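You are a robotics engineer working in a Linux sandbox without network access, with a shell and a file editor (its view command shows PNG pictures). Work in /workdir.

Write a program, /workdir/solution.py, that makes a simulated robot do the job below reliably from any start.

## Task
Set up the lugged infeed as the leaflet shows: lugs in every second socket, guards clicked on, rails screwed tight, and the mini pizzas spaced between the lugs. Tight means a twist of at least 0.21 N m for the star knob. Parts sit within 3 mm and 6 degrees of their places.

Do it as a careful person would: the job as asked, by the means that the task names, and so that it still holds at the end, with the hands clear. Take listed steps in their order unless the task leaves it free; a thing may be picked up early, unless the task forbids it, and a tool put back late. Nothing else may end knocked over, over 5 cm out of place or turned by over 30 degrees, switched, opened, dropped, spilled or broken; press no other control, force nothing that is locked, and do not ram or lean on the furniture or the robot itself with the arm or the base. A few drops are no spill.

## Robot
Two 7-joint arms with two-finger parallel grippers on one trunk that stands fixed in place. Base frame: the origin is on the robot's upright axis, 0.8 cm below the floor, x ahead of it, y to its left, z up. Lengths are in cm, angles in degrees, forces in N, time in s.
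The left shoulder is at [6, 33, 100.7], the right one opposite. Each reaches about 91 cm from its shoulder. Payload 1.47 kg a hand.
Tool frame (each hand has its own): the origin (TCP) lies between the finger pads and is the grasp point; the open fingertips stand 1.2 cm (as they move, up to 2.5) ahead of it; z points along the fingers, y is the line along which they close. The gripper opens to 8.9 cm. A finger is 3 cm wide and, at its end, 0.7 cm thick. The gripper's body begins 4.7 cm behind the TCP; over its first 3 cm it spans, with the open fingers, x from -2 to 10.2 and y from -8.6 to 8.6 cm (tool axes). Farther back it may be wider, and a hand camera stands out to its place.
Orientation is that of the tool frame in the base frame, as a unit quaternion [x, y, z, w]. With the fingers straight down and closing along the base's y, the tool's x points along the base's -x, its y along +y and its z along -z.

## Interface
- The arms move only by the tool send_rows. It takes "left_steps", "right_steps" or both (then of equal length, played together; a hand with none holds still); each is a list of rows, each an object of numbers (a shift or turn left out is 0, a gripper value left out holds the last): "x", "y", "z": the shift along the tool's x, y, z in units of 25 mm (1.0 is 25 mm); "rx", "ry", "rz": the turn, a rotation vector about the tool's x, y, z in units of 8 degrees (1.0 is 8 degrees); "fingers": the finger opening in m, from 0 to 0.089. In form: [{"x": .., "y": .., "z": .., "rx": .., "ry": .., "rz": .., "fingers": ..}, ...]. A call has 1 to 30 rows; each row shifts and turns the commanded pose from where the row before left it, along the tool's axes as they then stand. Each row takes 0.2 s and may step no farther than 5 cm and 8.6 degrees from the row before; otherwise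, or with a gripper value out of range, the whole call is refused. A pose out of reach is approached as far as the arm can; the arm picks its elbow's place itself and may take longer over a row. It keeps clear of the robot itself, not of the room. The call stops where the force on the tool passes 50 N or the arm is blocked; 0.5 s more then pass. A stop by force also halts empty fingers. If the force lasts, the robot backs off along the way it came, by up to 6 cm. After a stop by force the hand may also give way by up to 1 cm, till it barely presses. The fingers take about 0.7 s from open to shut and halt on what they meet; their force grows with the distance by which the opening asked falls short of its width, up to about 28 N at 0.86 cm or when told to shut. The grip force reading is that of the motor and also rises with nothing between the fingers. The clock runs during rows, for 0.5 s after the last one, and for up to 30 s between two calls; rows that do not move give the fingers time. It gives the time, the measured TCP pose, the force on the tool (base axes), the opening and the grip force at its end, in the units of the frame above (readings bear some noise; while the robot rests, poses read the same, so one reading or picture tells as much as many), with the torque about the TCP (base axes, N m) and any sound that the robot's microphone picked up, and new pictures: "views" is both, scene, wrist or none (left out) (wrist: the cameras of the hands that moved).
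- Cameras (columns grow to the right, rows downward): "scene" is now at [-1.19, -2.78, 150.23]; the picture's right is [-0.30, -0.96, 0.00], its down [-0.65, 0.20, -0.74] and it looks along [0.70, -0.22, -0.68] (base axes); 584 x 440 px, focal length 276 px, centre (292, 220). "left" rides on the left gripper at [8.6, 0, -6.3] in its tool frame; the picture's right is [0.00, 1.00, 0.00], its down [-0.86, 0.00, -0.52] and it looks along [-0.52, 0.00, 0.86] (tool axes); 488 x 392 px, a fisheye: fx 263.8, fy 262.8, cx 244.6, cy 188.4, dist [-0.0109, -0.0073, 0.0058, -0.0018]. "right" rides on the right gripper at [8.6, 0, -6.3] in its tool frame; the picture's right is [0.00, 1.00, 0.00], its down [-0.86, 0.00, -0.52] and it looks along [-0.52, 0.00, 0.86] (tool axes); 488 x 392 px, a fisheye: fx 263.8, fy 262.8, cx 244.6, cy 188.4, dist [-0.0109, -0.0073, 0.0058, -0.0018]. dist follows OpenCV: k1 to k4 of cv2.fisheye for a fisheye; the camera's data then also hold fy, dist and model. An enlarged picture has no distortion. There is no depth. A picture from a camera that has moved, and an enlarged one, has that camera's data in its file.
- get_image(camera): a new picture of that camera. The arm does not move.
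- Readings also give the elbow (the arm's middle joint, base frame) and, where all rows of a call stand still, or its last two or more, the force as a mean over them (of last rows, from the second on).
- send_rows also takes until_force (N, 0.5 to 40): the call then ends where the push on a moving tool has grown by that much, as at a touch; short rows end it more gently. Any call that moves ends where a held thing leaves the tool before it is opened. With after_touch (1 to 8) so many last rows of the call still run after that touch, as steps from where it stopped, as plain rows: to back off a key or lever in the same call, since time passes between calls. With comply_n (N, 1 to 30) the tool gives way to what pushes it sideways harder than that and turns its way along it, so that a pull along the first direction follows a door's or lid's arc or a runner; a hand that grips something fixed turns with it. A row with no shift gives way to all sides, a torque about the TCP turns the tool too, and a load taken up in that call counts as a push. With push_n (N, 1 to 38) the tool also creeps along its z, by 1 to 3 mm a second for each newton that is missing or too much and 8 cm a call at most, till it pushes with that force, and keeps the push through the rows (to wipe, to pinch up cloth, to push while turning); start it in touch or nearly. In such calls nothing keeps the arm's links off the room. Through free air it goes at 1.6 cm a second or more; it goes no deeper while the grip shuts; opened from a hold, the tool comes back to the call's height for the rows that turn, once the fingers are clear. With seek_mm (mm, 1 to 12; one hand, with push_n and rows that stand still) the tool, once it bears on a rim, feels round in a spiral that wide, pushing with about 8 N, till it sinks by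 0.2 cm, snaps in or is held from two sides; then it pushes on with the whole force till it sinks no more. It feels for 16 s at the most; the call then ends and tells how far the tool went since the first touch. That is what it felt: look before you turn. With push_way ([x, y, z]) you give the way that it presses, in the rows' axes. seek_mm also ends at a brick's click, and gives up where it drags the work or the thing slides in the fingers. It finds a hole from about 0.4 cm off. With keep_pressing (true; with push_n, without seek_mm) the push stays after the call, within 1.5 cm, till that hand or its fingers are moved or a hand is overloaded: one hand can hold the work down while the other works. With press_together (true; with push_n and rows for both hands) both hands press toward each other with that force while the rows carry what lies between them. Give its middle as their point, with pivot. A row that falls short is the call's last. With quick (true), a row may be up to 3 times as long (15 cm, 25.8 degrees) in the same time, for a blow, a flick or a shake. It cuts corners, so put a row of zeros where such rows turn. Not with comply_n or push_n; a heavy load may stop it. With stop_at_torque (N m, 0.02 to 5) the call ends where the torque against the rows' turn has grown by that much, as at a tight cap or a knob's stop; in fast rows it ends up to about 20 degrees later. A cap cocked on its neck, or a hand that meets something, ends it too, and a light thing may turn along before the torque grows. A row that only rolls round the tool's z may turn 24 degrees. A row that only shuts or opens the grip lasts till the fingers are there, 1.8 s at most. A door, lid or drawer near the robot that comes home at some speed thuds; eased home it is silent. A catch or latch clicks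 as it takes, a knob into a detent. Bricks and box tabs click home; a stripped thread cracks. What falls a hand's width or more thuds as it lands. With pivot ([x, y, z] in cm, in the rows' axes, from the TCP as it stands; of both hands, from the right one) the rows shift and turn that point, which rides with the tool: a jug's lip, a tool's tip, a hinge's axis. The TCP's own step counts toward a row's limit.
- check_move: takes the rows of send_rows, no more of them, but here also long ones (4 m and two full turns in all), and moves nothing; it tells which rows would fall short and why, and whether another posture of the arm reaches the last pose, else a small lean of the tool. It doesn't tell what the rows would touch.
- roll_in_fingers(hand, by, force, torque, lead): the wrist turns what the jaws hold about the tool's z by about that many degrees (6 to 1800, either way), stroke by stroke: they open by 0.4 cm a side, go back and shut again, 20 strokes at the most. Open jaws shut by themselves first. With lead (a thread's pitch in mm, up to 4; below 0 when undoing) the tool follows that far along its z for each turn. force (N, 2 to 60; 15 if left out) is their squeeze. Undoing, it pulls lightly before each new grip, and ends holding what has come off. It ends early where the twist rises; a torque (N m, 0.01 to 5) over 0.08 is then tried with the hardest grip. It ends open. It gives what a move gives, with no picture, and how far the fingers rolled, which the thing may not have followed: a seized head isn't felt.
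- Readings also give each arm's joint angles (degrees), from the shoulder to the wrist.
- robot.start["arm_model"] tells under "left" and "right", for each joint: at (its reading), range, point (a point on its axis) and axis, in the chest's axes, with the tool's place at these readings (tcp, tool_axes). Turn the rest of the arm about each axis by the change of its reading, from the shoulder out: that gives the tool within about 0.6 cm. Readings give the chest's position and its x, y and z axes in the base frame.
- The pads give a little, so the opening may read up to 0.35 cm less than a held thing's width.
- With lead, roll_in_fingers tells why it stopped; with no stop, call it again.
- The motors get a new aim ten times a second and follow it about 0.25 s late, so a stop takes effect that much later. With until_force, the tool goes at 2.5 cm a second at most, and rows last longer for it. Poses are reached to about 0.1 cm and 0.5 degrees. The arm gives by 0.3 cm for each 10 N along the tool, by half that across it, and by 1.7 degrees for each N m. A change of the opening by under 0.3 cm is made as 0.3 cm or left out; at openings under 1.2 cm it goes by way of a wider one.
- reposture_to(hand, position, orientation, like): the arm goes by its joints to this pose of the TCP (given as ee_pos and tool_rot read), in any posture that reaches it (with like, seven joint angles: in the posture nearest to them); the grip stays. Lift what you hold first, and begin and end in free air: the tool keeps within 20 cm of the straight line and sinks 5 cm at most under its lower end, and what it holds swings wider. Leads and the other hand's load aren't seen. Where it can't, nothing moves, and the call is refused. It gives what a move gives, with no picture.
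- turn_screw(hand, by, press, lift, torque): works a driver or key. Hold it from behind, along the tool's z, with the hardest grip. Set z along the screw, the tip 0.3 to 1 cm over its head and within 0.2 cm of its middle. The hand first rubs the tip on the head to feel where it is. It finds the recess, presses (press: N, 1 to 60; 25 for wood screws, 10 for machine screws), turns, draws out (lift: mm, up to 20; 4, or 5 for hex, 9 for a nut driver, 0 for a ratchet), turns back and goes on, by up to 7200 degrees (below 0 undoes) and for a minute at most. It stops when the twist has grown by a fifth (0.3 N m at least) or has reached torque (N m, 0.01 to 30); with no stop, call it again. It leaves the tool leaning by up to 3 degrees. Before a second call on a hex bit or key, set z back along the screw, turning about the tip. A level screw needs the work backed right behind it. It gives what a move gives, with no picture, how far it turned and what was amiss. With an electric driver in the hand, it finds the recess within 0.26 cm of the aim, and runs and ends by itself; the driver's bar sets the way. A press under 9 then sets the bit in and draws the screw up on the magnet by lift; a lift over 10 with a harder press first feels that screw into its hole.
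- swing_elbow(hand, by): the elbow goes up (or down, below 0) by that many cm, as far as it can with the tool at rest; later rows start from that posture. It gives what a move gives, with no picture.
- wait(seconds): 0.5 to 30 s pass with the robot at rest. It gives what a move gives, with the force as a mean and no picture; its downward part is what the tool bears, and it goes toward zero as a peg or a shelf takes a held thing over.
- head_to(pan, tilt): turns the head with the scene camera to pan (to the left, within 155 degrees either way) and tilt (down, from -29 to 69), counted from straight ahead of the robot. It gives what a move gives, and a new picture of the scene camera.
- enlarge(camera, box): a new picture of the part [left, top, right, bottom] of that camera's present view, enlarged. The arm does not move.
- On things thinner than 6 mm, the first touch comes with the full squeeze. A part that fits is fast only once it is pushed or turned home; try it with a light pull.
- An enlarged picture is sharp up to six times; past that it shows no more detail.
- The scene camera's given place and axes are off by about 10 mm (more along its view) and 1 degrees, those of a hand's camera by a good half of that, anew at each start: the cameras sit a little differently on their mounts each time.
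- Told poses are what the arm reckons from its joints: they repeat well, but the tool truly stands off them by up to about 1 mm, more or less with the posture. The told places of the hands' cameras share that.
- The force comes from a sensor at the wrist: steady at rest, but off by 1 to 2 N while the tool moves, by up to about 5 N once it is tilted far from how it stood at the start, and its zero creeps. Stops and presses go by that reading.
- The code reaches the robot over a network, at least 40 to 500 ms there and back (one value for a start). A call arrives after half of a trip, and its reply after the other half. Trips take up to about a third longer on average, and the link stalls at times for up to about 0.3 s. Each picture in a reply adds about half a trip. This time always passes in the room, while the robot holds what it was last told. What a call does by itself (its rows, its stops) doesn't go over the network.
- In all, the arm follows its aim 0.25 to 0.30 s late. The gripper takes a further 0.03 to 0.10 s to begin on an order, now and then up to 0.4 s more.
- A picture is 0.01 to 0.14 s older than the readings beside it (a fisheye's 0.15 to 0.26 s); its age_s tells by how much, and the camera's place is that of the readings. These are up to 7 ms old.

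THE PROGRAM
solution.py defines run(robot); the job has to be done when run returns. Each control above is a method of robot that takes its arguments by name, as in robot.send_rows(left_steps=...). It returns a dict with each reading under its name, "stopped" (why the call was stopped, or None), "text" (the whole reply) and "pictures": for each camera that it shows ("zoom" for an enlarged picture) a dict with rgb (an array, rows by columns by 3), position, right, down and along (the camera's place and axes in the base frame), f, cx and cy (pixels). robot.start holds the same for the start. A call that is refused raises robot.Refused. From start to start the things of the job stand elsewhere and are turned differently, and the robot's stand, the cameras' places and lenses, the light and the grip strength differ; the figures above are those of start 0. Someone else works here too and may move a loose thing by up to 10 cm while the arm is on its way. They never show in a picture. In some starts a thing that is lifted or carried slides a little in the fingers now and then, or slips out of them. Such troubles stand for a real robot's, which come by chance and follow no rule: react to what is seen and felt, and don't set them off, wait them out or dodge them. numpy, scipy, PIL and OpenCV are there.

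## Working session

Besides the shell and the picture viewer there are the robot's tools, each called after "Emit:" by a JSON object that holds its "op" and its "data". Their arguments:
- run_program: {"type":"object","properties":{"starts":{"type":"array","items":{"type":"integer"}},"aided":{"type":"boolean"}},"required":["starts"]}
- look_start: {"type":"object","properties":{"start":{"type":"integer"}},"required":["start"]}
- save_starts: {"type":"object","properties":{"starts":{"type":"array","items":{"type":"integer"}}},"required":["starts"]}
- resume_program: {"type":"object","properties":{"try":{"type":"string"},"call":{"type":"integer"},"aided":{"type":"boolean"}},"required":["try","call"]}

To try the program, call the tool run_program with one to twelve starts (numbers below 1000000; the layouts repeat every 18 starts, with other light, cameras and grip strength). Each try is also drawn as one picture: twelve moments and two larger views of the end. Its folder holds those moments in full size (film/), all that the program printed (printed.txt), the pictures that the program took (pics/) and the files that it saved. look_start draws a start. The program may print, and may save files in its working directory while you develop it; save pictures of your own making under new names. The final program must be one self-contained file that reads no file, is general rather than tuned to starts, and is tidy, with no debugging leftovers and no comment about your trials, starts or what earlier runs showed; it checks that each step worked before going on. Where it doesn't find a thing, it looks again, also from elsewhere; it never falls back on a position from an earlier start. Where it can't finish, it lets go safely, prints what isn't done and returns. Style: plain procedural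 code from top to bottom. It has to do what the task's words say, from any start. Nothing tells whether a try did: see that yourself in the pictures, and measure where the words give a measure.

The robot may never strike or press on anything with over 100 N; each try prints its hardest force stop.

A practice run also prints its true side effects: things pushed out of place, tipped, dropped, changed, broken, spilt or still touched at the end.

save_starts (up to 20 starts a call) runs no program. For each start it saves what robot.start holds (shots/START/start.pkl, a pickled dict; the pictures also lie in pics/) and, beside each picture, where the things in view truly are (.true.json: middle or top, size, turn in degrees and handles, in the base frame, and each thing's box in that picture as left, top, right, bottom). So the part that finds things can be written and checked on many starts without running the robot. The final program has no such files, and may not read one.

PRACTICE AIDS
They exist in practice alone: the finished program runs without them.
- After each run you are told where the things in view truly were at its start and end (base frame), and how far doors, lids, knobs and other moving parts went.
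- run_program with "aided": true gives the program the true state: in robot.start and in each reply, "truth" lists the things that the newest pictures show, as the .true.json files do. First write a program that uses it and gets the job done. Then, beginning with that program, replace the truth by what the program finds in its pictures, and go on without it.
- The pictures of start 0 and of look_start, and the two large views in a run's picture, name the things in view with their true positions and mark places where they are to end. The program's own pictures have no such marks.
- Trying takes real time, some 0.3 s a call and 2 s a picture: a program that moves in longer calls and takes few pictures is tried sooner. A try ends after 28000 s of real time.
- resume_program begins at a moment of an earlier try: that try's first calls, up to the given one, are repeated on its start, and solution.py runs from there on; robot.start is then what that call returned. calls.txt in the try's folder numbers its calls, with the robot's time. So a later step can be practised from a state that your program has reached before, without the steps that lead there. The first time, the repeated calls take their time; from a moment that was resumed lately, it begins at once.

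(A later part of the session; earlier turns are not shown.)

```bash
cd /workdir && cat src/a_base.py src/b_views.py
```

```text
"""Sets up the lugged infeed: lugs, guards, rails with their star knobs, then the pizzas.

Lengths are in cm, angles in degrees, poses are 4 x 4 matrices in the base frame.
The bed frame lies on top of the middle socket: x along the chain, y away from the robot.
A part's frame lies in the middle of its foot, with z up when it stands as it is fitted.
"""
import re
from contextlib import suppress
from functools import cache
from itertools import product
from types import SimpleNamespace

import cv2
import numpy as np
from numpy.linalg import inv, norm
from scipy import ndimage
from scipy.optimize import least_squares
from scipy.spatial.transform import Rotation

# The infeed, in the bed frame.
WORK_HEIGHT = 80.0
TABLE_COLOUR = np.array([92.0, 101.0, 110.0])
TABLE_Z, TABLE_EDGE = -4.7, -21.0
DECK_Z = 0.3
LUG_SEAT = -1.4
BED_HALF = (31.1, 8.45)
SOCKET_XS = np.arange(-25.0, 26.0, 5.0)
BLOCK_X = 28.9
STUD_X, STUD_Y, STUD_TOP = 15.0, 6.55, 1.6
RAIL_Y = 3.75
HOVER, CARRY_HEIGHT, SWING_HEIGHT = 4.0, 4.8, 9.5
KNOB_SEAT, KNOB_TRAVEL, THREAD_PITCH = 0.72, 0.75, 0.125
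SNUG, TIGHT = 0.24, 0.36
TRAY_Z, BOARD_Z = TABLE_Z + 2.0, TABLE_Z + 0.8
PIZZA_GRIP = 4.65

# The robot.
SHOULDERS = {"left": (6.0, 33.0, 100.7), "right": (6.0, -33.0, 100.7)}
UPPER_ARM, FOREARM, WRIST_BACK, WRIST_SIDE = 29.77, 35.12, 24.7, 7.6
MAX_STRETCH = 64.0
FULL_OPENING = 8.9
UP = np.array([0.0, 0.0, 1.0])


class Mishap(Exception):
    """One attempt went wrong; another may work."""


class Unfinished(Exception):
    """A step of the job could not be done."""


# ---------------------------------------------------------------- poses

def wrap(angle, period=360.0):
    return (angle + period / 2) % period - period / 2


def frame(position=(0, 0, 0), turn=(0, 0, 0)):
    """The pose at a position, turned by a rotation vector."""
    pose = np.eye(4)
    pose[:3, :3] = cv2.Rodrigues(np.radians(np.array(turn, float)))[0]
    pose[:3, 3] = position
    return pose


def upright(position, yaw=0.0):
    return frame(position, (0, 0, yaw))


def shifted(pose, shift):
    return frame(shift) @ pose


def raised(pose, height):
    return shifted(pose, height * UP)


def turned(pose, turn, about):
    """The pose turned by a rotation vector (base axes) about a point."""
    return frame(about, turn) @ frame(-np.asarray(about)) @ pose


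def apply(pose, points):
    return np.asarray(points, float) @ pose[:3, :3].T + pose[:3, 3]


def turn_of(pose):
    return Rotation.from_matrix(pose[:3, :3]).as_rotvec(degrees=True)


def bearing(vector):
    return np.degrees(np.arctan2(vector[1], vector[0]))


def yaw_of(pose):
    return bearing(pose[:3, 0])


def tilt_of(pose):
    return np.degrees(np.arccos(np.clip(pose[2, 2], -1, 1)))


def lean(tilt, toward):
    """The rotation vector that swings hanging fingers out toward a bearing."""
    return tilt * np.array([np.sin(np.radians(toward)), -np.cos(np.radians(toward)), 0.0])


def tool_pose(position, heading, swing=(0, 0, 0)):
    """Fingers down, with the camera side toward the heading, then swung."""
    return frame(position, swing) @ upright((0, 0, 0), heading) @ np.diag([1.0, -1.0, -1.0, 1.0])


def heading_and_swing(pose):
    axis = np.cross(-UP, pose[:3, 2])
    swing = axis / max(norm(axis), 1e-9) * np.degrees(np.arctan2(norm(axis), -pose[2, 2]))
    return yaw_of(frame(turn=-swing) @ pose), swing


def box(x, y, z):
    """The corners of a box; a single number is a half width."""
    return np.array(list(product(*[(-s, s) if np.isscalar(s) else s for s in (x, y, z)])), float)


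# ---------------------------------------------------------------- moving an arm

def make_arm(robot, name):
    arm = SimpleNamespace(robot=robot, name=name, shoulder=np.array(SHOULDERS[name]),
                          lens=robot.start["pictures"][name], mount=np.eye(4), parked=False)
    arm.gain = np.ones(3)
    arm.side = 1 if name == "right" else -1
    arm.sounds, arm.width = "", None
    take_readings(arm, robot.start)
    arm.aim = arm.pose
    arm.camera = inv(arm.pose) @ told_pose(arm.lens)
    return arm


def take_readings(arm, reply):
    turn = Rotation.from_quat(reply[arm.name + "_tool_rot"]).as_rotvec(degrees=True)
    arm.pose = frame(reply[arm.name + "_ee_pos"], turn)
    arm.force = np.array(reply[arm.name + "_wrist_force"])
    arm.torque = np.array(reply[arm.name + "_torque"])
    arm.opening = reply[arm.name + "_opening"]
    arm.squeeze = reply[arm.name + "_grip_force"]
    arm.joints = reply[arm.name + "_joint angles"]
    arm.stopped = reply["stopped"]
    arm.sounds += "".join(row for row in reply["text"].splitlines() if row.startswith("heard"))


def tip_ahead(opening):
    """How far the fingertips stand ahead of the TCP."""
    return np.sqrt(5.5 ** 2 - (opening / 2 - 0.9) ** 2) - 3.0


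def outward(arm, point):
    return bearing(point - arm.shoulder)


def stretch(arm, pose):
    """The least distance from shoulder to wrist with the tool at this pose."""
    to_wrist = apply(pose, (0, 0, -WRIST_BACK)) - arm.shoulder
    along = to_wrist @ pose[:3, 2]
    return np.hypot(along, norm(to_wrist - along * pose[:3, 2]) - WRIST_SIDE)


def reaches(arm, *poses):
    return all(stretch(arm, pose) <= MAX_STRETCH for pose in poses)


def within_reach(arm, pose):
    """The pose, leant outward as little as the arm needs to get there."""
    position = pose[:3, 3]
    options = [turned(pose, lean(tilt, outward(arm, position)), position) for tilt in range(60)]
    return min(options, key=lambda option: max(stretch(arm, option), MAX_STRETCH + 0.1))


def line(start, end, step=3.5, spin=None):
    """Poses in steps of a row from one pose to another; spin is the change of heading."""
    (heading, swing), (last_heading, last_swing) = heading_and_swing(start), heading_and_swing(end)
    spin = wrap(last_heading - heading) if spin is None else spin
    way = end[:3, 3] - start[:3, 3]
    count = int(np.ceil(max(1, norm(way) / step, (abs(spin) + norm(last_swing - swing)) / 8.3)))
    return [tool_pose(start[:3, 3] + t * way, heading + t * spin, swing + t * (last_swing - swing))
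            for t in np.arange(1, count + 1) / count]


def holds(arm):
    """Whether the part that the hand took is still between its fingers."""
    return arm.width is not None and abs(arm.opening - arm.width) < 0.7 and arm.squeeze > 0.8


def check_hold(arm):
    if arm.width is not None and not holds(arm):
        raise Mishap("the part is not in the fingers")


def send(arm, poses, opening=None, **options):
    """Drives the tool through the poses, a row each. False if the arm was stopped."""
    path = [arm.aim] + poses[:30]
    steps = [inv(a) @ b for a, b in zip(path, path[1:])]
    rows = [dict(zip(("x", "y", "z", "rx", "ry", "rz"),
                     np.r_[step[:3, 3] / 2.5, turn_of(step) / 8].round(6).tolist()))
            for step in steps]
    if opening is not None:
        rows[0]["fingers"] = round(float(np.clip(opening, 0, FULL_OPENING)) / 100, 5)
    take_readings(arm, arm.robot.send_rows(**{arm.name + "_steps": rows}, **options))
    arm.parked = False
    arm.aim = arm.pose if arm.stopped or "push_n" in options else path[-1]
    rest = poses[30:]
    if "left the tool" in (arm.stopped or ""):
        # A light grip that settles is also reported as a loss, so the fingers are asked again.
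        row = int((re.findall(r"row (\d+)", arm.stopped) or [len(rows)])[0])
        take_readings(arm, arm.robot.wait(seconds=0.5))
        rest = line(arm.aim, poses[row - 1], 0.4) + poses[row:]
    check_hold(arm)
    return not arm.stopped and (not rest or send(arm, rest, **options))


def move(arm, pose, step=3.5, **options):
    return send(arm, line(arm.aim, pose, step), **options)


def grip(arm, opening):
    send(arm, [arm.aim], opening)


def is_at(arm, pose, distance=0.14, angle=0.7):
    miss = inv(pose) @ arm.pose
    return norm(miss[:3, 3]) < distance and norm(turn_of(miss)) < angle


def settle(arm, pose):
    """Moves to a pose in free air, and makes up for what the arm stays off it."""
    for _ in range(3):
        if not move(arm, pose):
            raise Mishap(arm.stopped)
        if is_at(arm, pose):
            return
        arm.aim = arm.pose
    if not is_at(arm, pose, 0.4, 1.5):
        raise Mishap("the arm did not get there")


def posture(arm, pose):
    """Rough joint angles for a pose, with the elbow straight above the line to the wrist."""
    wrist = apply(pose, (0, 0, -WRIST_BACK)) - arm.shoulder
    fingers = pose[:3, 2] @ upright((0, 0, 0), bearing(wrist))[:3, :3]
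    tilt = np.arctan2(fingers[0], -fingers[2])
    up, out = wrist[2] - WRIST_SIDE * np.sin(tilt), norm(wrist[:2]) - WRIST_SIDE * np.cos(tilt)
    span = np.clip(np.hypot(up, out), 10, MAX_STRETCH)
    upper, fore = (np.degrees(np.arccos((a ** 2 + span ** 2 - b ** 2) / (2 * a * span)))
                   for a, b in ((UPPER_ARM, FOREARM), (FOREARM, UPPER_ARM)))
    shoulder, elbow = bearing((up, out)) - upper - 10.2, upper + fore + 23.0
    roll = np.clip(wrap(bearing(wrist) - heading_and_swing(pose)[0]), -170, 170)
    return np.array([arm.side * bearing(wrist), shoulder, 0, elbow, 0,
                     180 - np.degrees(tilt) - shoulder - elbow, arm.side * roll])


def swing_to(arm, pose):
    """Goes to a pose by the joints, which also brings the elbow back up."""
    take_readings(arm, arm.robot.reposture_to(
        hand=arm.name, position=pose[:3, 3].tolist(), like=posture(arm, pose).tolist(),
        orientation=Rotation.from_matrix(pose[:3, :3]).as_quat().tolist()))
    arm.parked = False
    arm.aim = pose if is_at(arm, pose) else arm.pose
    if arm.stopped:
        raise Mishap(arm.stopped)


def wrist_spin(arm, pose):
    """The change of heading toward a pose that keeps the last joint inside its range."""
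    ways = [outward(arm, end[:3, 3]) for end in (arm.aim, pose)]
    rolls = [wrap(heading_and_swing(end)[0] - way) for end, way in zip((arm.aim, pose), ways)]
    spin = rolls[1] - rolls[0] + wrap(ways[1] - ways[0])
    return wrap(spin) if abs(wrap(spin)) < 20 else spin


def lifted(arm, pose, height):
    """The pose raised until all of the gripper is this high over the sockets."""
    lowest = apply(pose, np.concatenate(gripper_solids(3.0)))[:, 2].min()
    return raised(pose, max(0.0, arm.bed[2, 3] + height - lowest))


def travel(arm, pose, height, step=3.0):
    """Goes straight up, across at a height and down to the pose."""
    start, end = lifted(arm, arm.aim, height), lifted(arm, pose, height)
    corners = line(arm.aim, start, step) + line(start, end, step, wrist_spin(arm, pose))
    corners = [arm.aim] + [within_reach(arm, corner) for corner in corners]
    if not send(arm, [row for a, b in zip(corners, corners[1:]) for row in line(a, b, step + 0.01)]):
        raise Mishap(arm.stopped)
    if abs(arm.joints[2]) > 50 or not is_at(arm, arm.aim, 1, 3):
        swing_to(arm, corners[-1])
    settle(arm, pose)


def park(arm):
    """Puts an empty hand out of the way, beside the robot."""
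    if not arm.parked:
        heading = outward(arm, arm.bed[:3, 3]) - 80 * arm.side
        move(arm, within_reach(arm, lifted(arm, arm.aim, SWING_HEIGHT)))
        swing_to(arm, tool_pose(apply(upright(arm.shoulder, heading), (48, 0, 0)), heading))
        arm.parked = True


def go(arm, pose, opening):
    """Brings an empty hand to a pose above the work."""
    park(arm.other)
    if is_at(arm, pose, 15, 30):
        travel(arm, within_reach(arm, lifted(arm, pose, CARRY_HEIGHT)), CARRY_HEIGHT)
    else:
        move(arm, within_reach(arm, lifted(arm, arm.aim, SWING_HEIGHT)))
        swing_to(arm, within_reach(arm, lifted(arm, pose, SWING_HEIGHT)))
    if abs(arm.opening - opening) > 0.2:
        grip(arm, opening)
    if not is_at(arm, pose):
        settle(arm, pose)


# ---------------------------------------------------------------- pictures

def gripper_solids(opening):
    """The gripper's outline as convex pieces in the tool frame; the two pads come first."""
    half, tip = opening / 2, tip_ahead(opening)
    finger = [box(1.5, (half, half + 0.7), (tip - 3.5, tip)),
              box(1.6, (half + 0.3, half + 1.3), (tip - 4.0, tip - 1.1)),
              np.r_[box(1.8, (half, half + 1.4), (tip - 4.1,)),
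                    box(1.8, (half, half + 3.5), (tip - 6.05,))],
              box(1.8, (half, 0.72 * half + 5.4), (tip - 7.5, tip - 6.3))]
    return ([piece * (1, side, 1) for piece in finger for side in (1, -1)]
            + [box((-2.5, 4.0), 4.9, (-6.0, -4.7)), box((4.0, 10.2), 2.5, (-6.0, -4.7)),
               box(4.2, 4.2, (-16.0, -7.7))])


def project(view, points, precision=np.float32):
    """The pixels at which a view shows these points."""
    lens = view.lens
    x, y, z = np.moveaxis(apply(inv(view.pose), points), -1, 0)
    if lens.get("model") == "fisheye":
        radius = np.hypot(x, y) + 1e-9
        angle = np.minimum(np.arctan2(radius, z), 1.5)
        scale = angle * np.polyval([*lens["dist"][::-1], 1], angle ** 2) / radius
    else:
        scale = np.sign(lens["f"]) / np.maximum(z * np.sign(lens["f"]), 1e-3)
    return np.stack([lens["cx"] + lens["f"] * x * scale,
                     lens["cy"] + lens.get("fy", lens["f"]) * y * scale], -1).astype(precision)


def sample(image, pixels, outside=0):
    return cv2.remap(image.astype(np.float32), pixels[..., 0], pixels[..., 1], cv2.INTER_LINEAR,
                     borderValue=outside)


def silhouette(view, solids, pose, margin=0):
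    """The pixels that convex pieces cover."""
    canvas = np.zeros(view.rgb.shape[:2], np.uint8)
    for solid in solids:
        hull = cv2.convexHull(project(view, apply(pose, solid)))
        cv2.fillConvexPoly(canvas, np.round(hull * 16).astype(np.int32), 1, shift=4)
    return cv2.dilate(canvas, disc(margin)) > 0


def disc(radius):
    return cv2.getStructuringElement(cv2.MORPH_ELLIPSE, (2 * radius + 1, 2 * radius + 1))


def told_pose(picture):
    axes = np.column_stack([picture["right"], picture["down"], picture["along"]])
    return frame(picture["position"], Rotation.from_matrix(axes).as_rotvec(degrees=True))


def scene_view(picture):
    return SimpleNamespace(lens=picture, rgb=picture["rgb"], pose=told_pose(picture),
                           hidden=np.zeros(picture["rgb"].shape[:2], bool))


def hand_view(arm, picture):
    """A hand camera's picture with its true place, even colours and the gripper masked."""
    view = scene_view(picture)
    view.rgb = (picture["rgb"] * arm.gain).astype(np.float32)
    view.told = view.pose
    view.pose = view.told @ arm.mount
    view.tool = view.told @ inv(arm.camera)
    view.hidden = silhouette(view, gripper_solids(arm.opening)[:8], view.tool, 3)
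    rows, columns = np.indices(view.hidden.shape)
    view.hidden |= rows > picture["cy"] + 0.6 * picture["f"]
    view.hidden |= np.hypot(rows - picture["cy"], columns - picture["cx"]) > picture["f"]
    return view


def look(arm):
    return hand_view(arm, arm.robot.get_image(camera=arm.name)["pictures"][arm.name])


def look_closely(arm, points):
    """An enlarged view that just holds these points."""
    whole = SimpleNamespace(lens=arm.lens, pose=arm.pose @ arm.camera @ arm.mount)
    size = np.array(arm.lens["rgb"].shape[1::-1])
    pixels = np.clip(project(whole, points), 0, size)
    half = np.clip(np.ptp(pixels, axis=0).max() / 2, 45, 150)
    middle = np.clip((pixels.min(0) + pixels.max(0)) / 2, half, size - half)
    reply = arm.robot.enlarge(camera=arm.name, box=[int(v) for v in (*middle - half, *middle + half)])
    return hand_view(arm, reply["pictures"]["zoom"])


def plan_view(view, plane, half, scale):
    """The view redrawn square to a plane, around its origin, at so many pixels a cm."""
    xs, ys = (np.arange(-round(h * scale), round(h * scale) + 1) / scale for h in half)
    pixels = project(view, apply(plane, np.stack(np.meshgrid(xs, ys, 0.0), -1)[:, :, 0]))
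    eye = apply(inv(plane), view.pose[:3, 3])
    lens = {"f": -eye[2] * scale, "cx": (eye[0] - xs[0]) * scale, "cy": (eye[1] - ys[0]) * scale}
    return SimpleNamespace(lens=lens, pose=plane @ frame(eye), rgb=sample(view.rgb, pixels),
                           hidden=sample(view.hidden, pixels, 1) > 0.01, scale=scale,
                           corner=plane @ frame((xs[0], ys[0], 0)))


def point_at(plan, column, row):
    return apply(plan.corner, (column / plan.scale, row / plan.scale, 0))


def outline(plan, solids, pose):
    """Points of the solids (in their own frame) on their visible silhouette, with its normals."""
    points, normals = [], []
    for solid in solids:
        corners = solid[cv2.convexHull(project(plan, apply(pose, solid)), returnPoints=False)[:, 0]]
        corners = np.r_[corners, corners[:1]]
        sides = np.diff(project(plan, apply(pose, corners)), axis=0)
        run = np.r_[0, np.cumsum(norm(sides, axis=1))]
        steps = np.arange(0, run[-1], 0.12 * plan.scale)
        sides = sides[np.searchsorted(run, steps, "right") - 1]
        points.append(np.column_stack([np.interp(steps, run, axis) for axis in corners.T]))
        normals.append(sides[:, ::-1] * np.float32((1, -1)) / norm(sides, axis=1, keepdims=True))
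    points, normals = np.concatenate(points), np.concatenate(normals)
    beyond = project(plan, apply(pose, points)) + 2 * normals
    free = sample(silhouette(plan, solids, pose) | plan.hidden, beyond[None], 1)[0] < 0.5
    return points[free], normals[free]


def edges_near(plan, pixels, normals, reach):
    """How far along each normal the plan's field falls most steeply, in cm; NaN where it hardly does."""
    steps = np.arange(-round(reach * plan.scale) - 1, round(reach * plan.scale) + 2, dtype=np.float32)
    inner, outer = (sample(plan.field, pixels[:, None] + (steps[:, None] + side) * normals[:, None])
                    for side in (-0.08 * plan.scale, 0.08 * plan.scale))
    before, fall, after = ((inner - outer)[:, k:len(steps) - 2 + k] for k in range(3))
    merit = ((fall > before) & (fall >= after) & (fall > 1)) * np.abs(fall) ** 0.5
    best = np.arange(len(pixels)), (merit / (1 + (steps[1:-1] / steps[-1]) ** 2)).argmax(1)
    gaps = steps[1:-1] + (before - after) / np.minimum(2 * (before - 2 * fall + after), -1e-6)
    return np.where(merit[best] > 0, gaps[best] / plan.scale, np.nan)


def fit_outline(plans, solids, place, spreads):
    """Finds the changes for which the solids at place(changes) lie on the edges of the plans' fields.

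    Gives the share of the outline that does so, and the pose.
    """
    changes, spreads = np.zeros(len(spreads)), np.array(spreads, float)
    for reach in (0.8, 0.5, 0.3, 0.2, 0.15):
        pose, traces = place(changes * spreads), []
        for plan in plans:
            points, normals = outline(plan, solids, pose)
            if len(points) < 6:
                return 0.0, pose
            pixels = project(plan, apply(pose, points))
            gaps = np.nan_to_num(edges_near(plan, pixels, normals, reach), nan=1e3)
            traces.append((plan, points, normals / plan.scale, pixels + gaps[:, None] * plan.scale * normals))

        def misfit(trial):
            moved = place(trial * spreads)
            misses = np.concatenate([((edges - project(plan, apply(moved, points), float)) * normals).sum(1)
                                     for plan, points, normals, edges in traces]) / (0.6 * reach)
            return np.r_[misses / np.hypot(1, misses), 0.5 * trial]

        result = least_squares(misfit, changes, method="lm", max_nfev=10 * len(changes) + 10)
        changes = result.x
    return np.mean(np.abs(result.fun[:-len(changes)]) < 0.75), place(changes * spreads)
```

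```bash
cd /workdir && cat src/c_bed.py src/d_parts.py
```

```text
# ---------------------------------------------------------------- measuring the bed

def bed_patterns():
    """How bright the bed and how brown its chain look from above, at two pixels a cm."""
    x, y = np.abs(np.meshgrid(np.arange(-66, 67) / 2, np.arange(-22, 23) / 2))
    brown = 1.0 * ((np.abs(wrap(x, 5)) < 1.55) & (x < 27) & (y < 1.45))
    bright = 1.0 * ((x < BED_HALF[0]) & (y < BED_HALF[1])) - brown
    bright[(np.abs(x - BLOCK_X) < 1.65) & (y < 2.15)] = -1.5
    return [cv2.GaussianBlur(pattern.astype(np.float32), (0, 0), 0.7)
            for pattern in (bright, brown[20:-20, 12:-12])]


def match_bed(view, guess, leeway, yaws, heights):
    """The score and the pose at which the bed's patterns suit a view best."""
    bright, brown = bed_patterns()
    results = []
    for yaw, height in product(yaws, heights):
        plane = guess @ upright((0, 0, height), yaw)
        plan = plan_view(view, plane, (33 + leeway, 11 + leeway), 2)
        plan.rgb[plan.hidden] = view.rgb[::8, ::8].mean((0, 1))
        grain = np.indices(plan.hidden.shape, np.float32).sum(0) % 2
        warmth = (plan.rgb[..., 0] - plan.rgb[..., 2]) / (plan.rgb.sum(2) + 30) + 0.02 * grain
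        scores = (cv2.matchTemplate(plan.rgb.mean(2) + 20 * grain, bright, cv2.TM_CCOEFF_NORMED)
                  + cv2.matchTemplate(warmth[20:-20, 12:-12], brown, cv2.TM_CCOEFF_NORMED))
        _, score, _, (column, row) = cv2.minMaxLoc(scores / 2)
        middle = point_at(plan, column + 66, row + 22)
        across = bearing(middle) - 90
        results.append((score, upright(middle, across + wrap(yaw_of(plane) - across, 180))))
    return max(results, key=lambda result: result[0])


def bed_in_scene(view):
    """The score and the rough pose of the bed in the scene camera's view."""
    ahead = apply(upright((0, 0, WORK_HEIGHT), bearing(view.pose[:3, 2])), (65, 0, 0))
    _, bed = match_bed(view, upright(ahead), 40, np.arange(0, 180, 2.5), (-6, -3, 0, 3))
    return match_bed(view, bed, 6, np.arange(-2, 2.1, 0.5), range(-4, 5))


def socket_middle(view, guess):
    """The middle of the empty socket's brown top near a pose, or None."""
    plan = plan_view(view, guess, (3.8, 3.8), 30)
    red, _, blue = cv2.split(cv2.GaussianBlur(plan.rgb, (0, 0), 1.2) + 5)
    brown = (red > 1.1 * blue) & (red < 1.9 * blue) & ~plan.hidden
    if brown.mean() < 0.06:
        return None
    brown &= np.abs(np.log(red / np.percentile(red[brown], 60))) < 0.16
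    x, y = np.abs(np.meshgrid(*[np.arange(-55, 56) / 30] * 2))
    ring = (x < 1.55) & (y < 1.45) & ((x > 0.67) | (y > 0.88))
    scores = cv2.matchTemplate(np.float32(brown), np.float32(1.5 * ring - 0.5), cv2.TM_CCORR)
    scores = cv2.GaussianBlur(scores, (0, 0), 2) / ring.sum()
    _, score, _, (column, row) = cv2.minMaxLoc(scores)
    if score < 0.62 or plan.hidden[row:row + 111, column:column + 111].any():
        return None
    row, column = ndimage.center_of_mass(np.maximum(scores - 0.95 * score, 0))
    return point_at(plan, column + 55, row + 55)


def socket_marks(view, bed):
    """The empty sockets in a view: their places in the bed frame, and where they seem to be."""
    marks = [((x, 0, 0), socket_middle(view, bed @ frame((x, 0, 0)))) for x in SOCKET_XS]
    marks = [mark for mark in marks if mark[1] is not None]
    return np.reshape(marks, (-1, 2, 3)).transpose(1, 0, 2)


def adjust(arm, sightings):
    """Solves for the camera's mount and the bed's pose; gives the usual misfit in cm."""
    def unpack(values):
        return frame(values[:3], values[3:6]), arm.bed @ upright(values[6:9], values[9])

    def misses(values):
        mount, bed = unpack(values)
        found = []
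        for (view, places, marks), sag in zip(sightings, values[10:].reshape(-1, 3)):
            rays = apply(inv(view.pose), marks)
            expected = apply(inv(view.told @ mount), apply(bed, places) + sag)
            found.append(np.cross(expected, rays / norm(rays, axis=1, keepdims=True)))
        return np.concatenate(found)

    spreads = np.r_[[0.6] * 6, [20] * 4, [0.035] * 3 * len(sightings)]
    values = least_squares(lambda v: np.r_[misses(v).ravel() / 0.025, v / spreads],
                           np.zeros(len(spreads)), loss="soft_l1", f_scale=2, x_scale=0.1).x
    misfit = np.median(norm(misses(values), axis=1))
    arm.mount, arm.bed = unpack(values)
    return misfit


def viewpoint(arm, place, height, turn=0, tilt=20, back=0):
    """A tool pose with the camera this high over a place in the bed frame, looking back at it."""
    point = apply(arm.bed, place)
    heading = yaw_of(arm.bed) + 90 + turn
    tilt = np.clip(norm((point - arm.shoulder)[:2]) - 30, 0, tilt)
    pose = tool_pose((0, 0, 0), heading, lean(tilt, heading))
    eye = apply(upright(point, heading), (back, 0, height))
    return within_reach(arm, shifted(pose, eye - (pose @ arm.camera)[:3, 3]))


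def find_bed(robot, arms):
    """The bed's rough pose, from the scene camera once the arms are out of its way."""
    pan, tilt = robot.start["head pan, tilt"]
    for arm in arms:
        arm.bed = upright((0, 0, WORK_HEIGHT), pan) @ upright((65, 0, 0), -90)
        park(arm)
    for turn in (0, -30, 30, -60, 60):
        reply = robot.head_to(pan=pan + turn, tilt=48 if turn else tilt)
        score, bed = bed_in_scene(scene_view(reply["pictures"]["scene"]))
        if score > 0.48:
            return bed
    raise Unfinished("the infeed was not found")


def calibrate(arm):
    """Measures the bed with this arm's camera, and with it how that camera sits on the hand."""
    near = [x for x in SOCKET_XS[1:-1] if norm((apply(arm.bed, (x, 0, 0)) - arm.shoulder)[:2]) < 80]
    first, middle, last = near[0], np.mean(near), near[-1]
    for x, height in ((middle, 33), (first, 28), (last, 28)):
        go(arm, viewpoint(arm, (x, 0, 0), height, tilt=28), FULL_OPENING)
        view = look(arm)
        score, bed = match_bed(view, arm.bed, 14, np.arange(-5, 5.1), np.arange(-6, 6.1, 0.5))
        if score > 0.45:
            break
    else:
        raise Unfinished("the infeed was not found from above")
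    table = plan_view(view, bed @ frame((x, 14, TABLE_Z)), (15, 3), 2)
    arm.bed, arm.gain = bed, TABLE_COLOUR / np.median(table.rgb[~table.hidden], axis=0)
    view = hand_view(arm, view.lens)
    sightings = [(view, *socket_marks(view, arm.bed))]
    for x, turn, tilt, back in ((middle, 0, 35, -3), (first, 0, 0, 7), (last, 0, 0, 7),
                                (last, 90, 0, 7), (first, 90, 0, 7),
                                (first, -90, 0, 7), (last, -90, 0, 7)):
        adjust(arm, sightings)
        go(arm, viewpoint(arm, (x, 0, 0), 16, turn, tilt, back), FULL_OPENING)
        view = look_closely(arm, apply(arm.bed, box((x - 7.5, x + 7.5), 2.5, (0,))))
        sightings.append((view, *socket_marks(view, arm.bed)))
    if sum(len(marks) > 1 for _, _, marks in sightings) < 5 or adjust(arm, sightings) > 0.06:
        raise Unfinished("the infeed could not be measured")


# ---------------------------------------------------------------- finding the parts

def rings(*profile, middle=(0, 0)):
    """Points on a round body, given as pairs of radius and height."""
    angles = np.radians(np.arange(0, 360, 15))
    return np.array([(middle[0] + radius * np.cos(a), middle[1] + radius * np.sin(a), z)
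                     for radius, z in profile for a in angles])


def channels(plan):
    return cv2.split(cv2.GaussianBlur(plan.rgb, (0, 0), max(0.6, 0.04 * plan.scale)) + 5)


def blueness(red, green, blue):
    """Like the four that follow: a field that falls at the part's edge, and the part's pixels."""
    return 10 * np.log((blue + 20) / (red + 20)), (blue > 1.65 * red) & (blue > 1.33 * green)


def yellowness(red, green, blue):
    yellow = (green > 1.4 * blue) & (green > blue + 30) & (np.abs(red / green - 1.16) < 0.22)
    return 12 * np.minimum(np.log((red + 10) / (blue + 10)), 1.0), yellow


def greenness(red, green, blue):
    return (green - red) / 7, (green > 1.27 * red) & (green > 1.12 * blue) & (blue > 0.95 * red)


def brownness(red, green, blue):
    baked = (np.maximum(red, green) > 1.35 * blue) & (red > 0.95 * blue)
    return 8 * np.log((red + 20) / (blue + 20)), ndimage.binary_fill_holes(baked)


def blackness(red, green, blue):
    warmth = np.log(red / blue)
    field = 20 * np.clip(warmth, -0.22, -0.04) - 12 * np.log(green + blue + 20)
    return field, (blue < 125) & (np.abs(warmth + 0.07) < 0.17)


def knob_spots(plan):
    """The pixels that are darker or less blue than all that lies a knob's radius around them."""
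    red, green, blue = channels(plan)
    x, y = np.meshgrid(*[np.arange(-2.5 * plan.scale, 2.5 * plan.scale + 1) / plan.scale] * 2)
    away = np.hypot(x, y) + 1e-6
    ring = np.exp(-((away - 1.55) / 0.3) ** 2)
    scores = 0
    for field in (-12 * np.log(green + blue + 20), 80 * np.clip(np.log(red / blue), -0.22, -0.02)):
        slopes = [cv2.Sobel(field, -1, *order, scale=plan.scale / 8) for order in ((1, 0), (0, 1))]
        size = np.hypot(*slopes) + 4
        scores += np.maximum(0, sum(cv2.filter2D(slope / size, -1, -way / away * ring / ring.sum())
                                    for slope, way in zip(slopes, (x, y))))
    return (scores > 0.22) & (scores == ndimage.maximum_filter(scores, 2 * plan.scale))


def make_kind(name, colour, solids, levels, symmetry, good, plain=None):
    """A kind of part.

    levels: the heights at which it may rest, the usual one first.
    good: the quality of fit from which it counts as seen.
    plain: the contrast that its top stays under and its underside passes.
    """
    return SimpleNamespace(name=name, colour=colour, solids=solids, levels=levels, symmetry=symmetry,
                           good=good, plain=plain, round=symmetry < 180, righted=None, flipped=False)


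def toppled(kind, width, height, yaw=0, angle=90, underside=(), plain=None):
    """The kind as it lies after falling over, to be gripped across a width at its former height."""
    solids = [*kind.solids, *underside]
    fall = frame(turn=(0, angle, 0)) @ upright((0, 0, -height), yaw)
    middle = -apply(fall, np.concatenate(solids))[:, 2].min()
    fall = raised(fall, middle)
    fallen = make_kind(kind.name, kind.colour, [apply(fall, solid) for solid in solids],
                       (TABLE_Z, BOARD_Z, TRAY_Z, DECK_Z), 360, kind.good, plain)
    fallen.righted, fallen.flipped = kind, bool(kind.righted)
    fallen.fall, fallen.width, fallen.middle = fall, width, middle
    return fallen


BLADE = np.r_[box(0.5, 1.3, (1.5, 4.48)), box(0.4, 1.4, (1.5, 4.48)), box(0.4, 1.3, (1.4, 4.58))]
PEG = box(0.4, 0.6, (0, 1.5))
STRIP = np.r_[box(22.0, (-0.2, 0.6), (1.5,)), box(22.0, (0.6,), (0.3,))]
LOBES = np.concatenate([rings((0.67, 1.42), (0.75, 1.67), (0.75, 2.45), (0.58, 2.7), middle=(x, 0))
                        for x in (-0.9, 0.9)])
STAR = [apply(upright((0, 0, 0), yaw), LOBES) for yaw in (0, 60, 120)]
HUB = rings((0.96, 0), (0.96, 1.5))
CRUST = rings((2.7, 0.2), (2.7, 1.2), (2.5, 1.7))

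LUG = make_kind("lug", blueness, [BLADE], (TRAY_Z + LUG_SEAT, LUG_SEAT, DECK_Z, TABLE_Z), 180, 0.25)
GUARD = make_kind("guard", yellowness, [box(2.0, 2.5, (0, 2.0))], (TABLE_Z, BOARD_Z, TRAY_Z, DECK_Z), 180, 0.45, 1.3)
RAIL = make_kind("rail", greenness, [STRIP], (TABLE_Z, DECK_Z, 2.5), 360, 0.4)
KNOB = make_kind("knob", blackness, STAR, (TABLE_Z, BOARD_Z, TRAY_Z, DECK_Z), 60, 0.6, 2.2)
PIZZA = make_kind("pizza", brownness, [CRUST], (BOARD_Z, TABLE_Z, DECK_Z, 1.8), 15, 0.55)
KINDS = [LUG, GUARD, RAIL, KNOB, PIZZA]
LYING_GUARD = toppled(GUARD, 5.0, 1.0)
LYING_KNOB = toppled(KNOB, 3.08, 2.05, angle=82, underside=[HUB])
FALLEN = [toppled(LUG, 2.8, 3.3, underside=[PEG]), toppled(LUG, 1.0, 3.3, 90, underside=[PEG]),
          LYING_GUARD, toppled(GUARD, 4.0, 1.0, 90), toppled(LYING_GUARD, 5.0, 2.0, plain=GUARD.plain),
          LYING_KNOB, toppled(LYING_KNOB, 3.08, LYING_KNOB.middle, angle=98, plain=KNOB.plain)]
LOOKOUTS = [(-39, -4), (-36, -14), (-18, -14), (0, -14), (18, -14), (36, -14), (42, -1),
            (-24, 17), (24, 17), (-34, 19), (34, 19), (-52, -6), (54, -6), (-20, 0), (0, 0), (20, 0)]


def bounds(kind):
    points = np.concatenate(kind.solids)
    return points.min(0), points.max(0)


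def side_up_suits(view, kind, pose):
    """Whether the face that is up looks as it should: a top is plain, an underside is not."""
    shades = colours_at(view, pose, rings(*[(r, bounds(kind)[1][2]) for r in (0.1, 0.3, 0.45, 0.7, 0.85)])
                        * (*bounds(kind)[1][:2], 1)).sum(1)
    dark, light = np.percentile(shades, (8, 92))
    return kind.plain is None or (light > kind.plain * dark) == kind.flipped


def measure(views, kind, guess, spreads=(1, 1, 20)):
    """Refines a part's pose; gives the fit's quality, from 0 to 1, and the pose.

    The spreads tell how far x, y and the turn may be off; three more also free the height and the tilt.
    """
    low, high = bounds(kind)
    middle = apply(guess, (low + high) / 2)
    half = np.maximum(high - low, high[2] - low[2])[:2] / 2 + 2.5
    plans = [plan_view(view, upright(middle, yaw_of(guess)), half, 12 if kind is RAIL else 24) for view in views]
    plans = [plan for plan in plans if plan.hidden[silhouette(plan, kind.solids, guess)].mean() < 0.45]
    if len(plans) <= len(views) / 2:
        return 0.0, guess
    for plan in plans:
        plan.field, plan.coloured = kind.colour(*channels(plan))

    def place(change):
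        x, y, turn, z, *tilt = np.r_[change, 0, 0, 0][:6]
        return shifted(turned(guess, (*tilt, turn), middle), (x, y, z))

    share, pose = fit_outline(plans, kind.solids, place, spreads)
    shown = np.concatenate([plan.coloured[silhouette(plan, kind.solids, pose) & ~plan.hidden] for plan in plans])
    share *= min(1, (1.5 if kind.flipped else 1.25) * shown.sum() / max(len(shown), 100))
    return share * (1 if side_up_suits(plans[0], kind, pose) else 0.6), pose


def blobs(view, kind, height):
    """Rough poses, at the height of their middles, of what looks like parts of a kind."""
    low, high = bounds(kind)
    plan = plan_view(view, upright((*view.pose[:2, 3], height)), [32 if kind is RAIL else 22] * 2, 6)
    _, coloured = kind.colour(*channels(plan))
    if kind.name == "knob":
        coloured = knob_spots(plan) & (cv2.blur(np.float32(coloured), (15, 15)) > 0.55)
    labels, count = ndimage.label(coloured & ~plan.hidden)
    for label in range(1, count + 1):
        pixels = np.argwhere(labels == label)[:, ::-1]
        centre, (width, depth), angle = cv2.minAreaRect(np.float32(pixels))
        size = len(pixels) / plan.scale ** 2 / np.prod((high - low)[:2])
        whole = kind is not RAIL or abs(max(width, depth) / plan.scale - 44) < 4
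        if kind.name == "knob" or (0.4 < size < 5 and whole):
            yield upright(point_at(plan, *centre), angle + 90 * ((width > depth) != (kind is RAIL)))


def colours_at(view, pose, points):
    return sample(view.rgb, project(view, apply(pose, points))[None])[0]


def with_tabs_right(job, view, bed, rail):
    """The rail's pose, turned round if its steel tabs are on the other side of the green strip.

    On the steel deck the tabs hardly show, so there a rail points the way it was last held.
    """
    tabs = box((-16, -14, 14, 16), (-3.6, -2.8, -2.0), (0.4,))
    options = rail, rail @ upright((0, 0.4, 0), 180)
    if on_bed(inv(bed) @ rail):
        return max(options, key=lambda pose: (inv(bed @ job.astray.pose) @ pose)[0, 0])
    return max(options, key=lambda pose: np.abs(
        colours_at(view, pose, tabs) - colours_at(view, pose, tabs * (0.75, 1, 1))).sum())


def topping_of(view, pizza):
    red, green, _ = colours_at(view, pizza, rings((0.6, 1.7), (1.1, 1.7), (1.6, 1.7))).T
    return "spinach" if np.sum(green > 1.1 * red) > np.sum(red > 1.4 * green) else "pepperoni"


def masked(job, view, bed, level):
    """The view without the fitted parts, and for what lies on the table without the bed."""
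    hidden = view.hidden.copy()
    for part in job.parts:
        if part.fitted and part.kind is not RAIL:
            hidden |= silhouette(view, part.kind.solids, bed @ part.pose, 1)
    if level < LUG_SEAT - 0.5:
        deck = [box((x, x + 3.1), BED_HALF[1], (DECK_Z,)) for x in np.arange(-31, 30, 3.1)]
        hidden |= silhouette(view, deck, bed, 1)
    return SimpleNamespace(**{**vars(view), "hidden": hidden})


def may_rest(job, kind, pose):
    """Whether a pose is at a level that suits what lies under it."""
    if on_bed(pose):
        return pose[2, 3] > LUG_SEAT - 0.1
    ground = max([TABLE_Z] + [top for place, half, _, top in job.fixtures
                              if np.all(np.abs((inv(place) @ pose)[:2, 3]) < half)])
    in_tray = kind is LUG and ground != BOARD_Z and abs(pose[2, 3] - LUG.levels[0]) < 0.1
    return pose[1, 3] > TABLE_EDGE and (in_tray or abs(pose[2, 3] - ground) < 0.1)


def parts_in(job, view, bed, kind, level):
    """The parts of a kind that a view from above shows at a level, with poses in the bed frame.

    One that has gone astray may lie anyhow, so a poor fit will do, but it stays doubtful.
    """
    view, middle = masked(job, view, bed, level), np.mean(bounds(kind), axis=0)
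    for blob in blobs(view, kind, bed[2, 3] + level + middle[2]):
        if not may_rest(job, kind, raised(inv(bed) @ blob, -middle[2])):
            continue
        turns = {"lug": (0, yaw_of(bed) - yaw_of(blob)), "guard": (0, 90), "knob": (0, 20, 40)}.get(kind.name, (0,))
        if kind.righted and not kind.flipped:
            turns = range(0, 360, 60 if kind.name == "knob" else 90)
        quality, pose = max((measure([view], kind, blob @ upright((0, 0, 0), turn) @ frame(-middle))
                             for turn in turns), key=lambda fit: fit[0])
        doubtful = is_astray(job, kind)
        if quality > (0.15 if doubtful and kind.name != "knob" else kind.good - 0.1 * doubtful):
            pose = with_tabs_right(job, view, bed, pose) if kind is RAIL else pose
            yield SimpleNamespace(kind=kind, pose=inv(bed) @ pose, quality=quality, doubtful=doubtful,
                                  topping=topping_of(view, pose) if kind is PIZZA else None,
                                  fitted=False, placed=False, stuck=False)


def is_astray(job, kind):
    return job.astray is not None and job.astray.kind.name == kind.name


def distance(pose, other):
    return norm(pose[:2, 3] - other[:2, 3])


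def nearest_arm(job, place):
    return min(job.arms, key=lambda arm: norm(apply(arm.bed, place) - arm.shoulder))


def hover_over(arm, place, height):
    """Brings the hand's camera over a place, or as near as it gets: any view is of some use."""
    with suppress(Mishap, arm.robot.Refused):
        go(arm, viewpoint(arm, place, height, tilt=25), FULL_OPENING)


def look_down(job, x, y):
    arm = nearest_arm(job, (x, y, 0))
    hover_over(arm, (x, y, 0), 25 if on_bed(frame((x, y, 0))) else 22)
    return look(arm), arm.bed


def note_parts(job, view, bed):
    """Brings the list of parts up to date with a view from above.

    Once a part has gone astray, its kind is also looked for on other surfaces and fallen over.
    """
    seen = [part for kind in KINDS + FALLEN for level in kind.levels
            if is_astray(job, kind) or (level == kind.levels[0] and not kind.righted)
            for part in parts_in(job, view, bed, kind, level)]
    older = [part for part in job.parts if not part.fitted and distance(part.pose, inv(bed) @ view.pose) > 5]
    job.parts = [part for part in job.parts if part.fitted]
    for part in sorted(seen + older, key=lambda part: (part.doubtful, -part.quality)):
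        others = job.parts + job.ghosts * part.doubtful
        if all(other.kind.name != part.kind.name or distance(other.pose, part.pose) > 2.9 for other in others):
            job.parts.append(part)


def note_board(job, view, bed):
    """Notes the blue board on which the pizzas wait."""
    plan = plan_view(view, upright((*view.pose[:2, 3], bed[2, 3] + BOARD_Z)), (25, 25), 4)
    red, _, blue = channels(plan)
    labels, count = ndimage.label((blue > 1.6 * red) & ~plan.hidden)
    for label in range(1, count + 1):
        centre, size, angle = cv2.minAreaRect(np.float32(np.argwhere(labels == label)[:, ::-1]))
        if min(size) > 10 * plan.scale:
            job.fixtures.append((inv(bed) @ upright(point_at(plan, *centre), angle),
                                 np.array(size) / 2 / plan.scale, 0, BOARD_Z))


def surroundings(arm, part, margin):
    low, high = bounds(part.kind)
    return apply(arm.bed @ part.pose, box(*zip(low - margin, high + margin)))


def best_posture(views, bed, part):
    """The quality, the pose and the way of lying with which a part suits several views best."""
    middle = apply(bed @ part.pose, np.mean(bounds(part.kind), axis=0))
    fits = []
    for kind in KINDS + FALLEN:
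        if kind.name == part.kind.name:
            turns = (0,) if kind is RAIL or kind is PIZZA else range(0, 180 if kind.flipped else kind.symmetry, 30)
            leans = [(0, 0, 0)] + [lean(25, way) for way in range(0, 360, 60) if kind is PIZZA]
            for turn, tilt, lift in product(turns, leans, (-1, 0, 1)):
                guess = frame(middle + lift * UP, tilt) @ upright((0, 0, 0), yaw_of(bed @ part.pose) + turn)
                guess = guess @ frame(-np.mean(bounds(kind), axis=0))
                fits.append((*measure(views, kind, guess, (1, 1, 20, 1, 20, 20)), kind))
    return max(fits, key=lambda fit: fit[0] - tilt_of(fit[1]) / 400)


def examine(job, part):
    """Looks at a doubtful part from three sides, to see whether it is one and how it lies."""
    arm, views = nearest_arm(job, part.pose[:3, 3]), []
    away = -1 if part.pose[1, 3] < 4 else 1
    for aside in ((0, 0), (-6, 4 * away), (6, 4 * away)):
        hover_over(arm, (*part.pose[:2, 3] + aside, 0), 26 if part.kind is RAIL else 17)
        view = look(arm) if part.kind is RAIL else look_closely(arm, surroundings(arm, part, 2))
        views.append(masked(job, view, arm.bed, part.pose[2, 3]))
    quality, pose, kind = best_posture(views, arm.bed, part)
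    if quality > 0.55:
        part.kind, part.pose, part.doubtful = kind, inv(arm.bed) @ pose, False
    else:
        job.ghosts.append(part)
        forget(job, part)


def forget(job, part):
    job.parts = [other for other in job.parts if other is not part]


def on_bed(pose):
    return bool(np.all(np.abs(pose[:2, 3]) < BED_HALF))


def find(job, kind, goal, topping=None):
    """The loose part of a kind that suits a goal best; searches the table if none is known.

    Parts on the bed are in the way and come first, those that no hand got at come last.
    """
    usual = {"lug": (-39, -4), "rail": goal[:2, 3], "pizza": (42, -1)}.get(kind.name, (goal[0, 3], -99))
    start = job.astray.pose[:2, 3] if is_astray(job, kind) else usual
    spots = sorted(LOOKOUTS, key=lambda spot: norm(np.subtract(spot, start)))
    while True:
        loose = [part for part in job.parts
                 if part.kind.name == kind.name and part.topping == topping and not part.fitted]
        part = min(loose, default=None, key=lambda part: (
            part.stuck, not on_bed(part.pose), -part.quality if part.doubtful else distance(part.pose, goal)))
        if part and part.doubtful:
            examine(job, part)
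        elif part and not part.stuck:
            return part
        elif spots:
            note_parts(job, *look_down(job, *spots.pop(0)))
        elif not is_astray(job, kind):
            job.astray, spots = SimpleNamespace(kind=kind, pose=goal), list(LOOKOUTS)
        else:
            raise Unfinished(f"no {kind.name} was found that a hand can get at")
```

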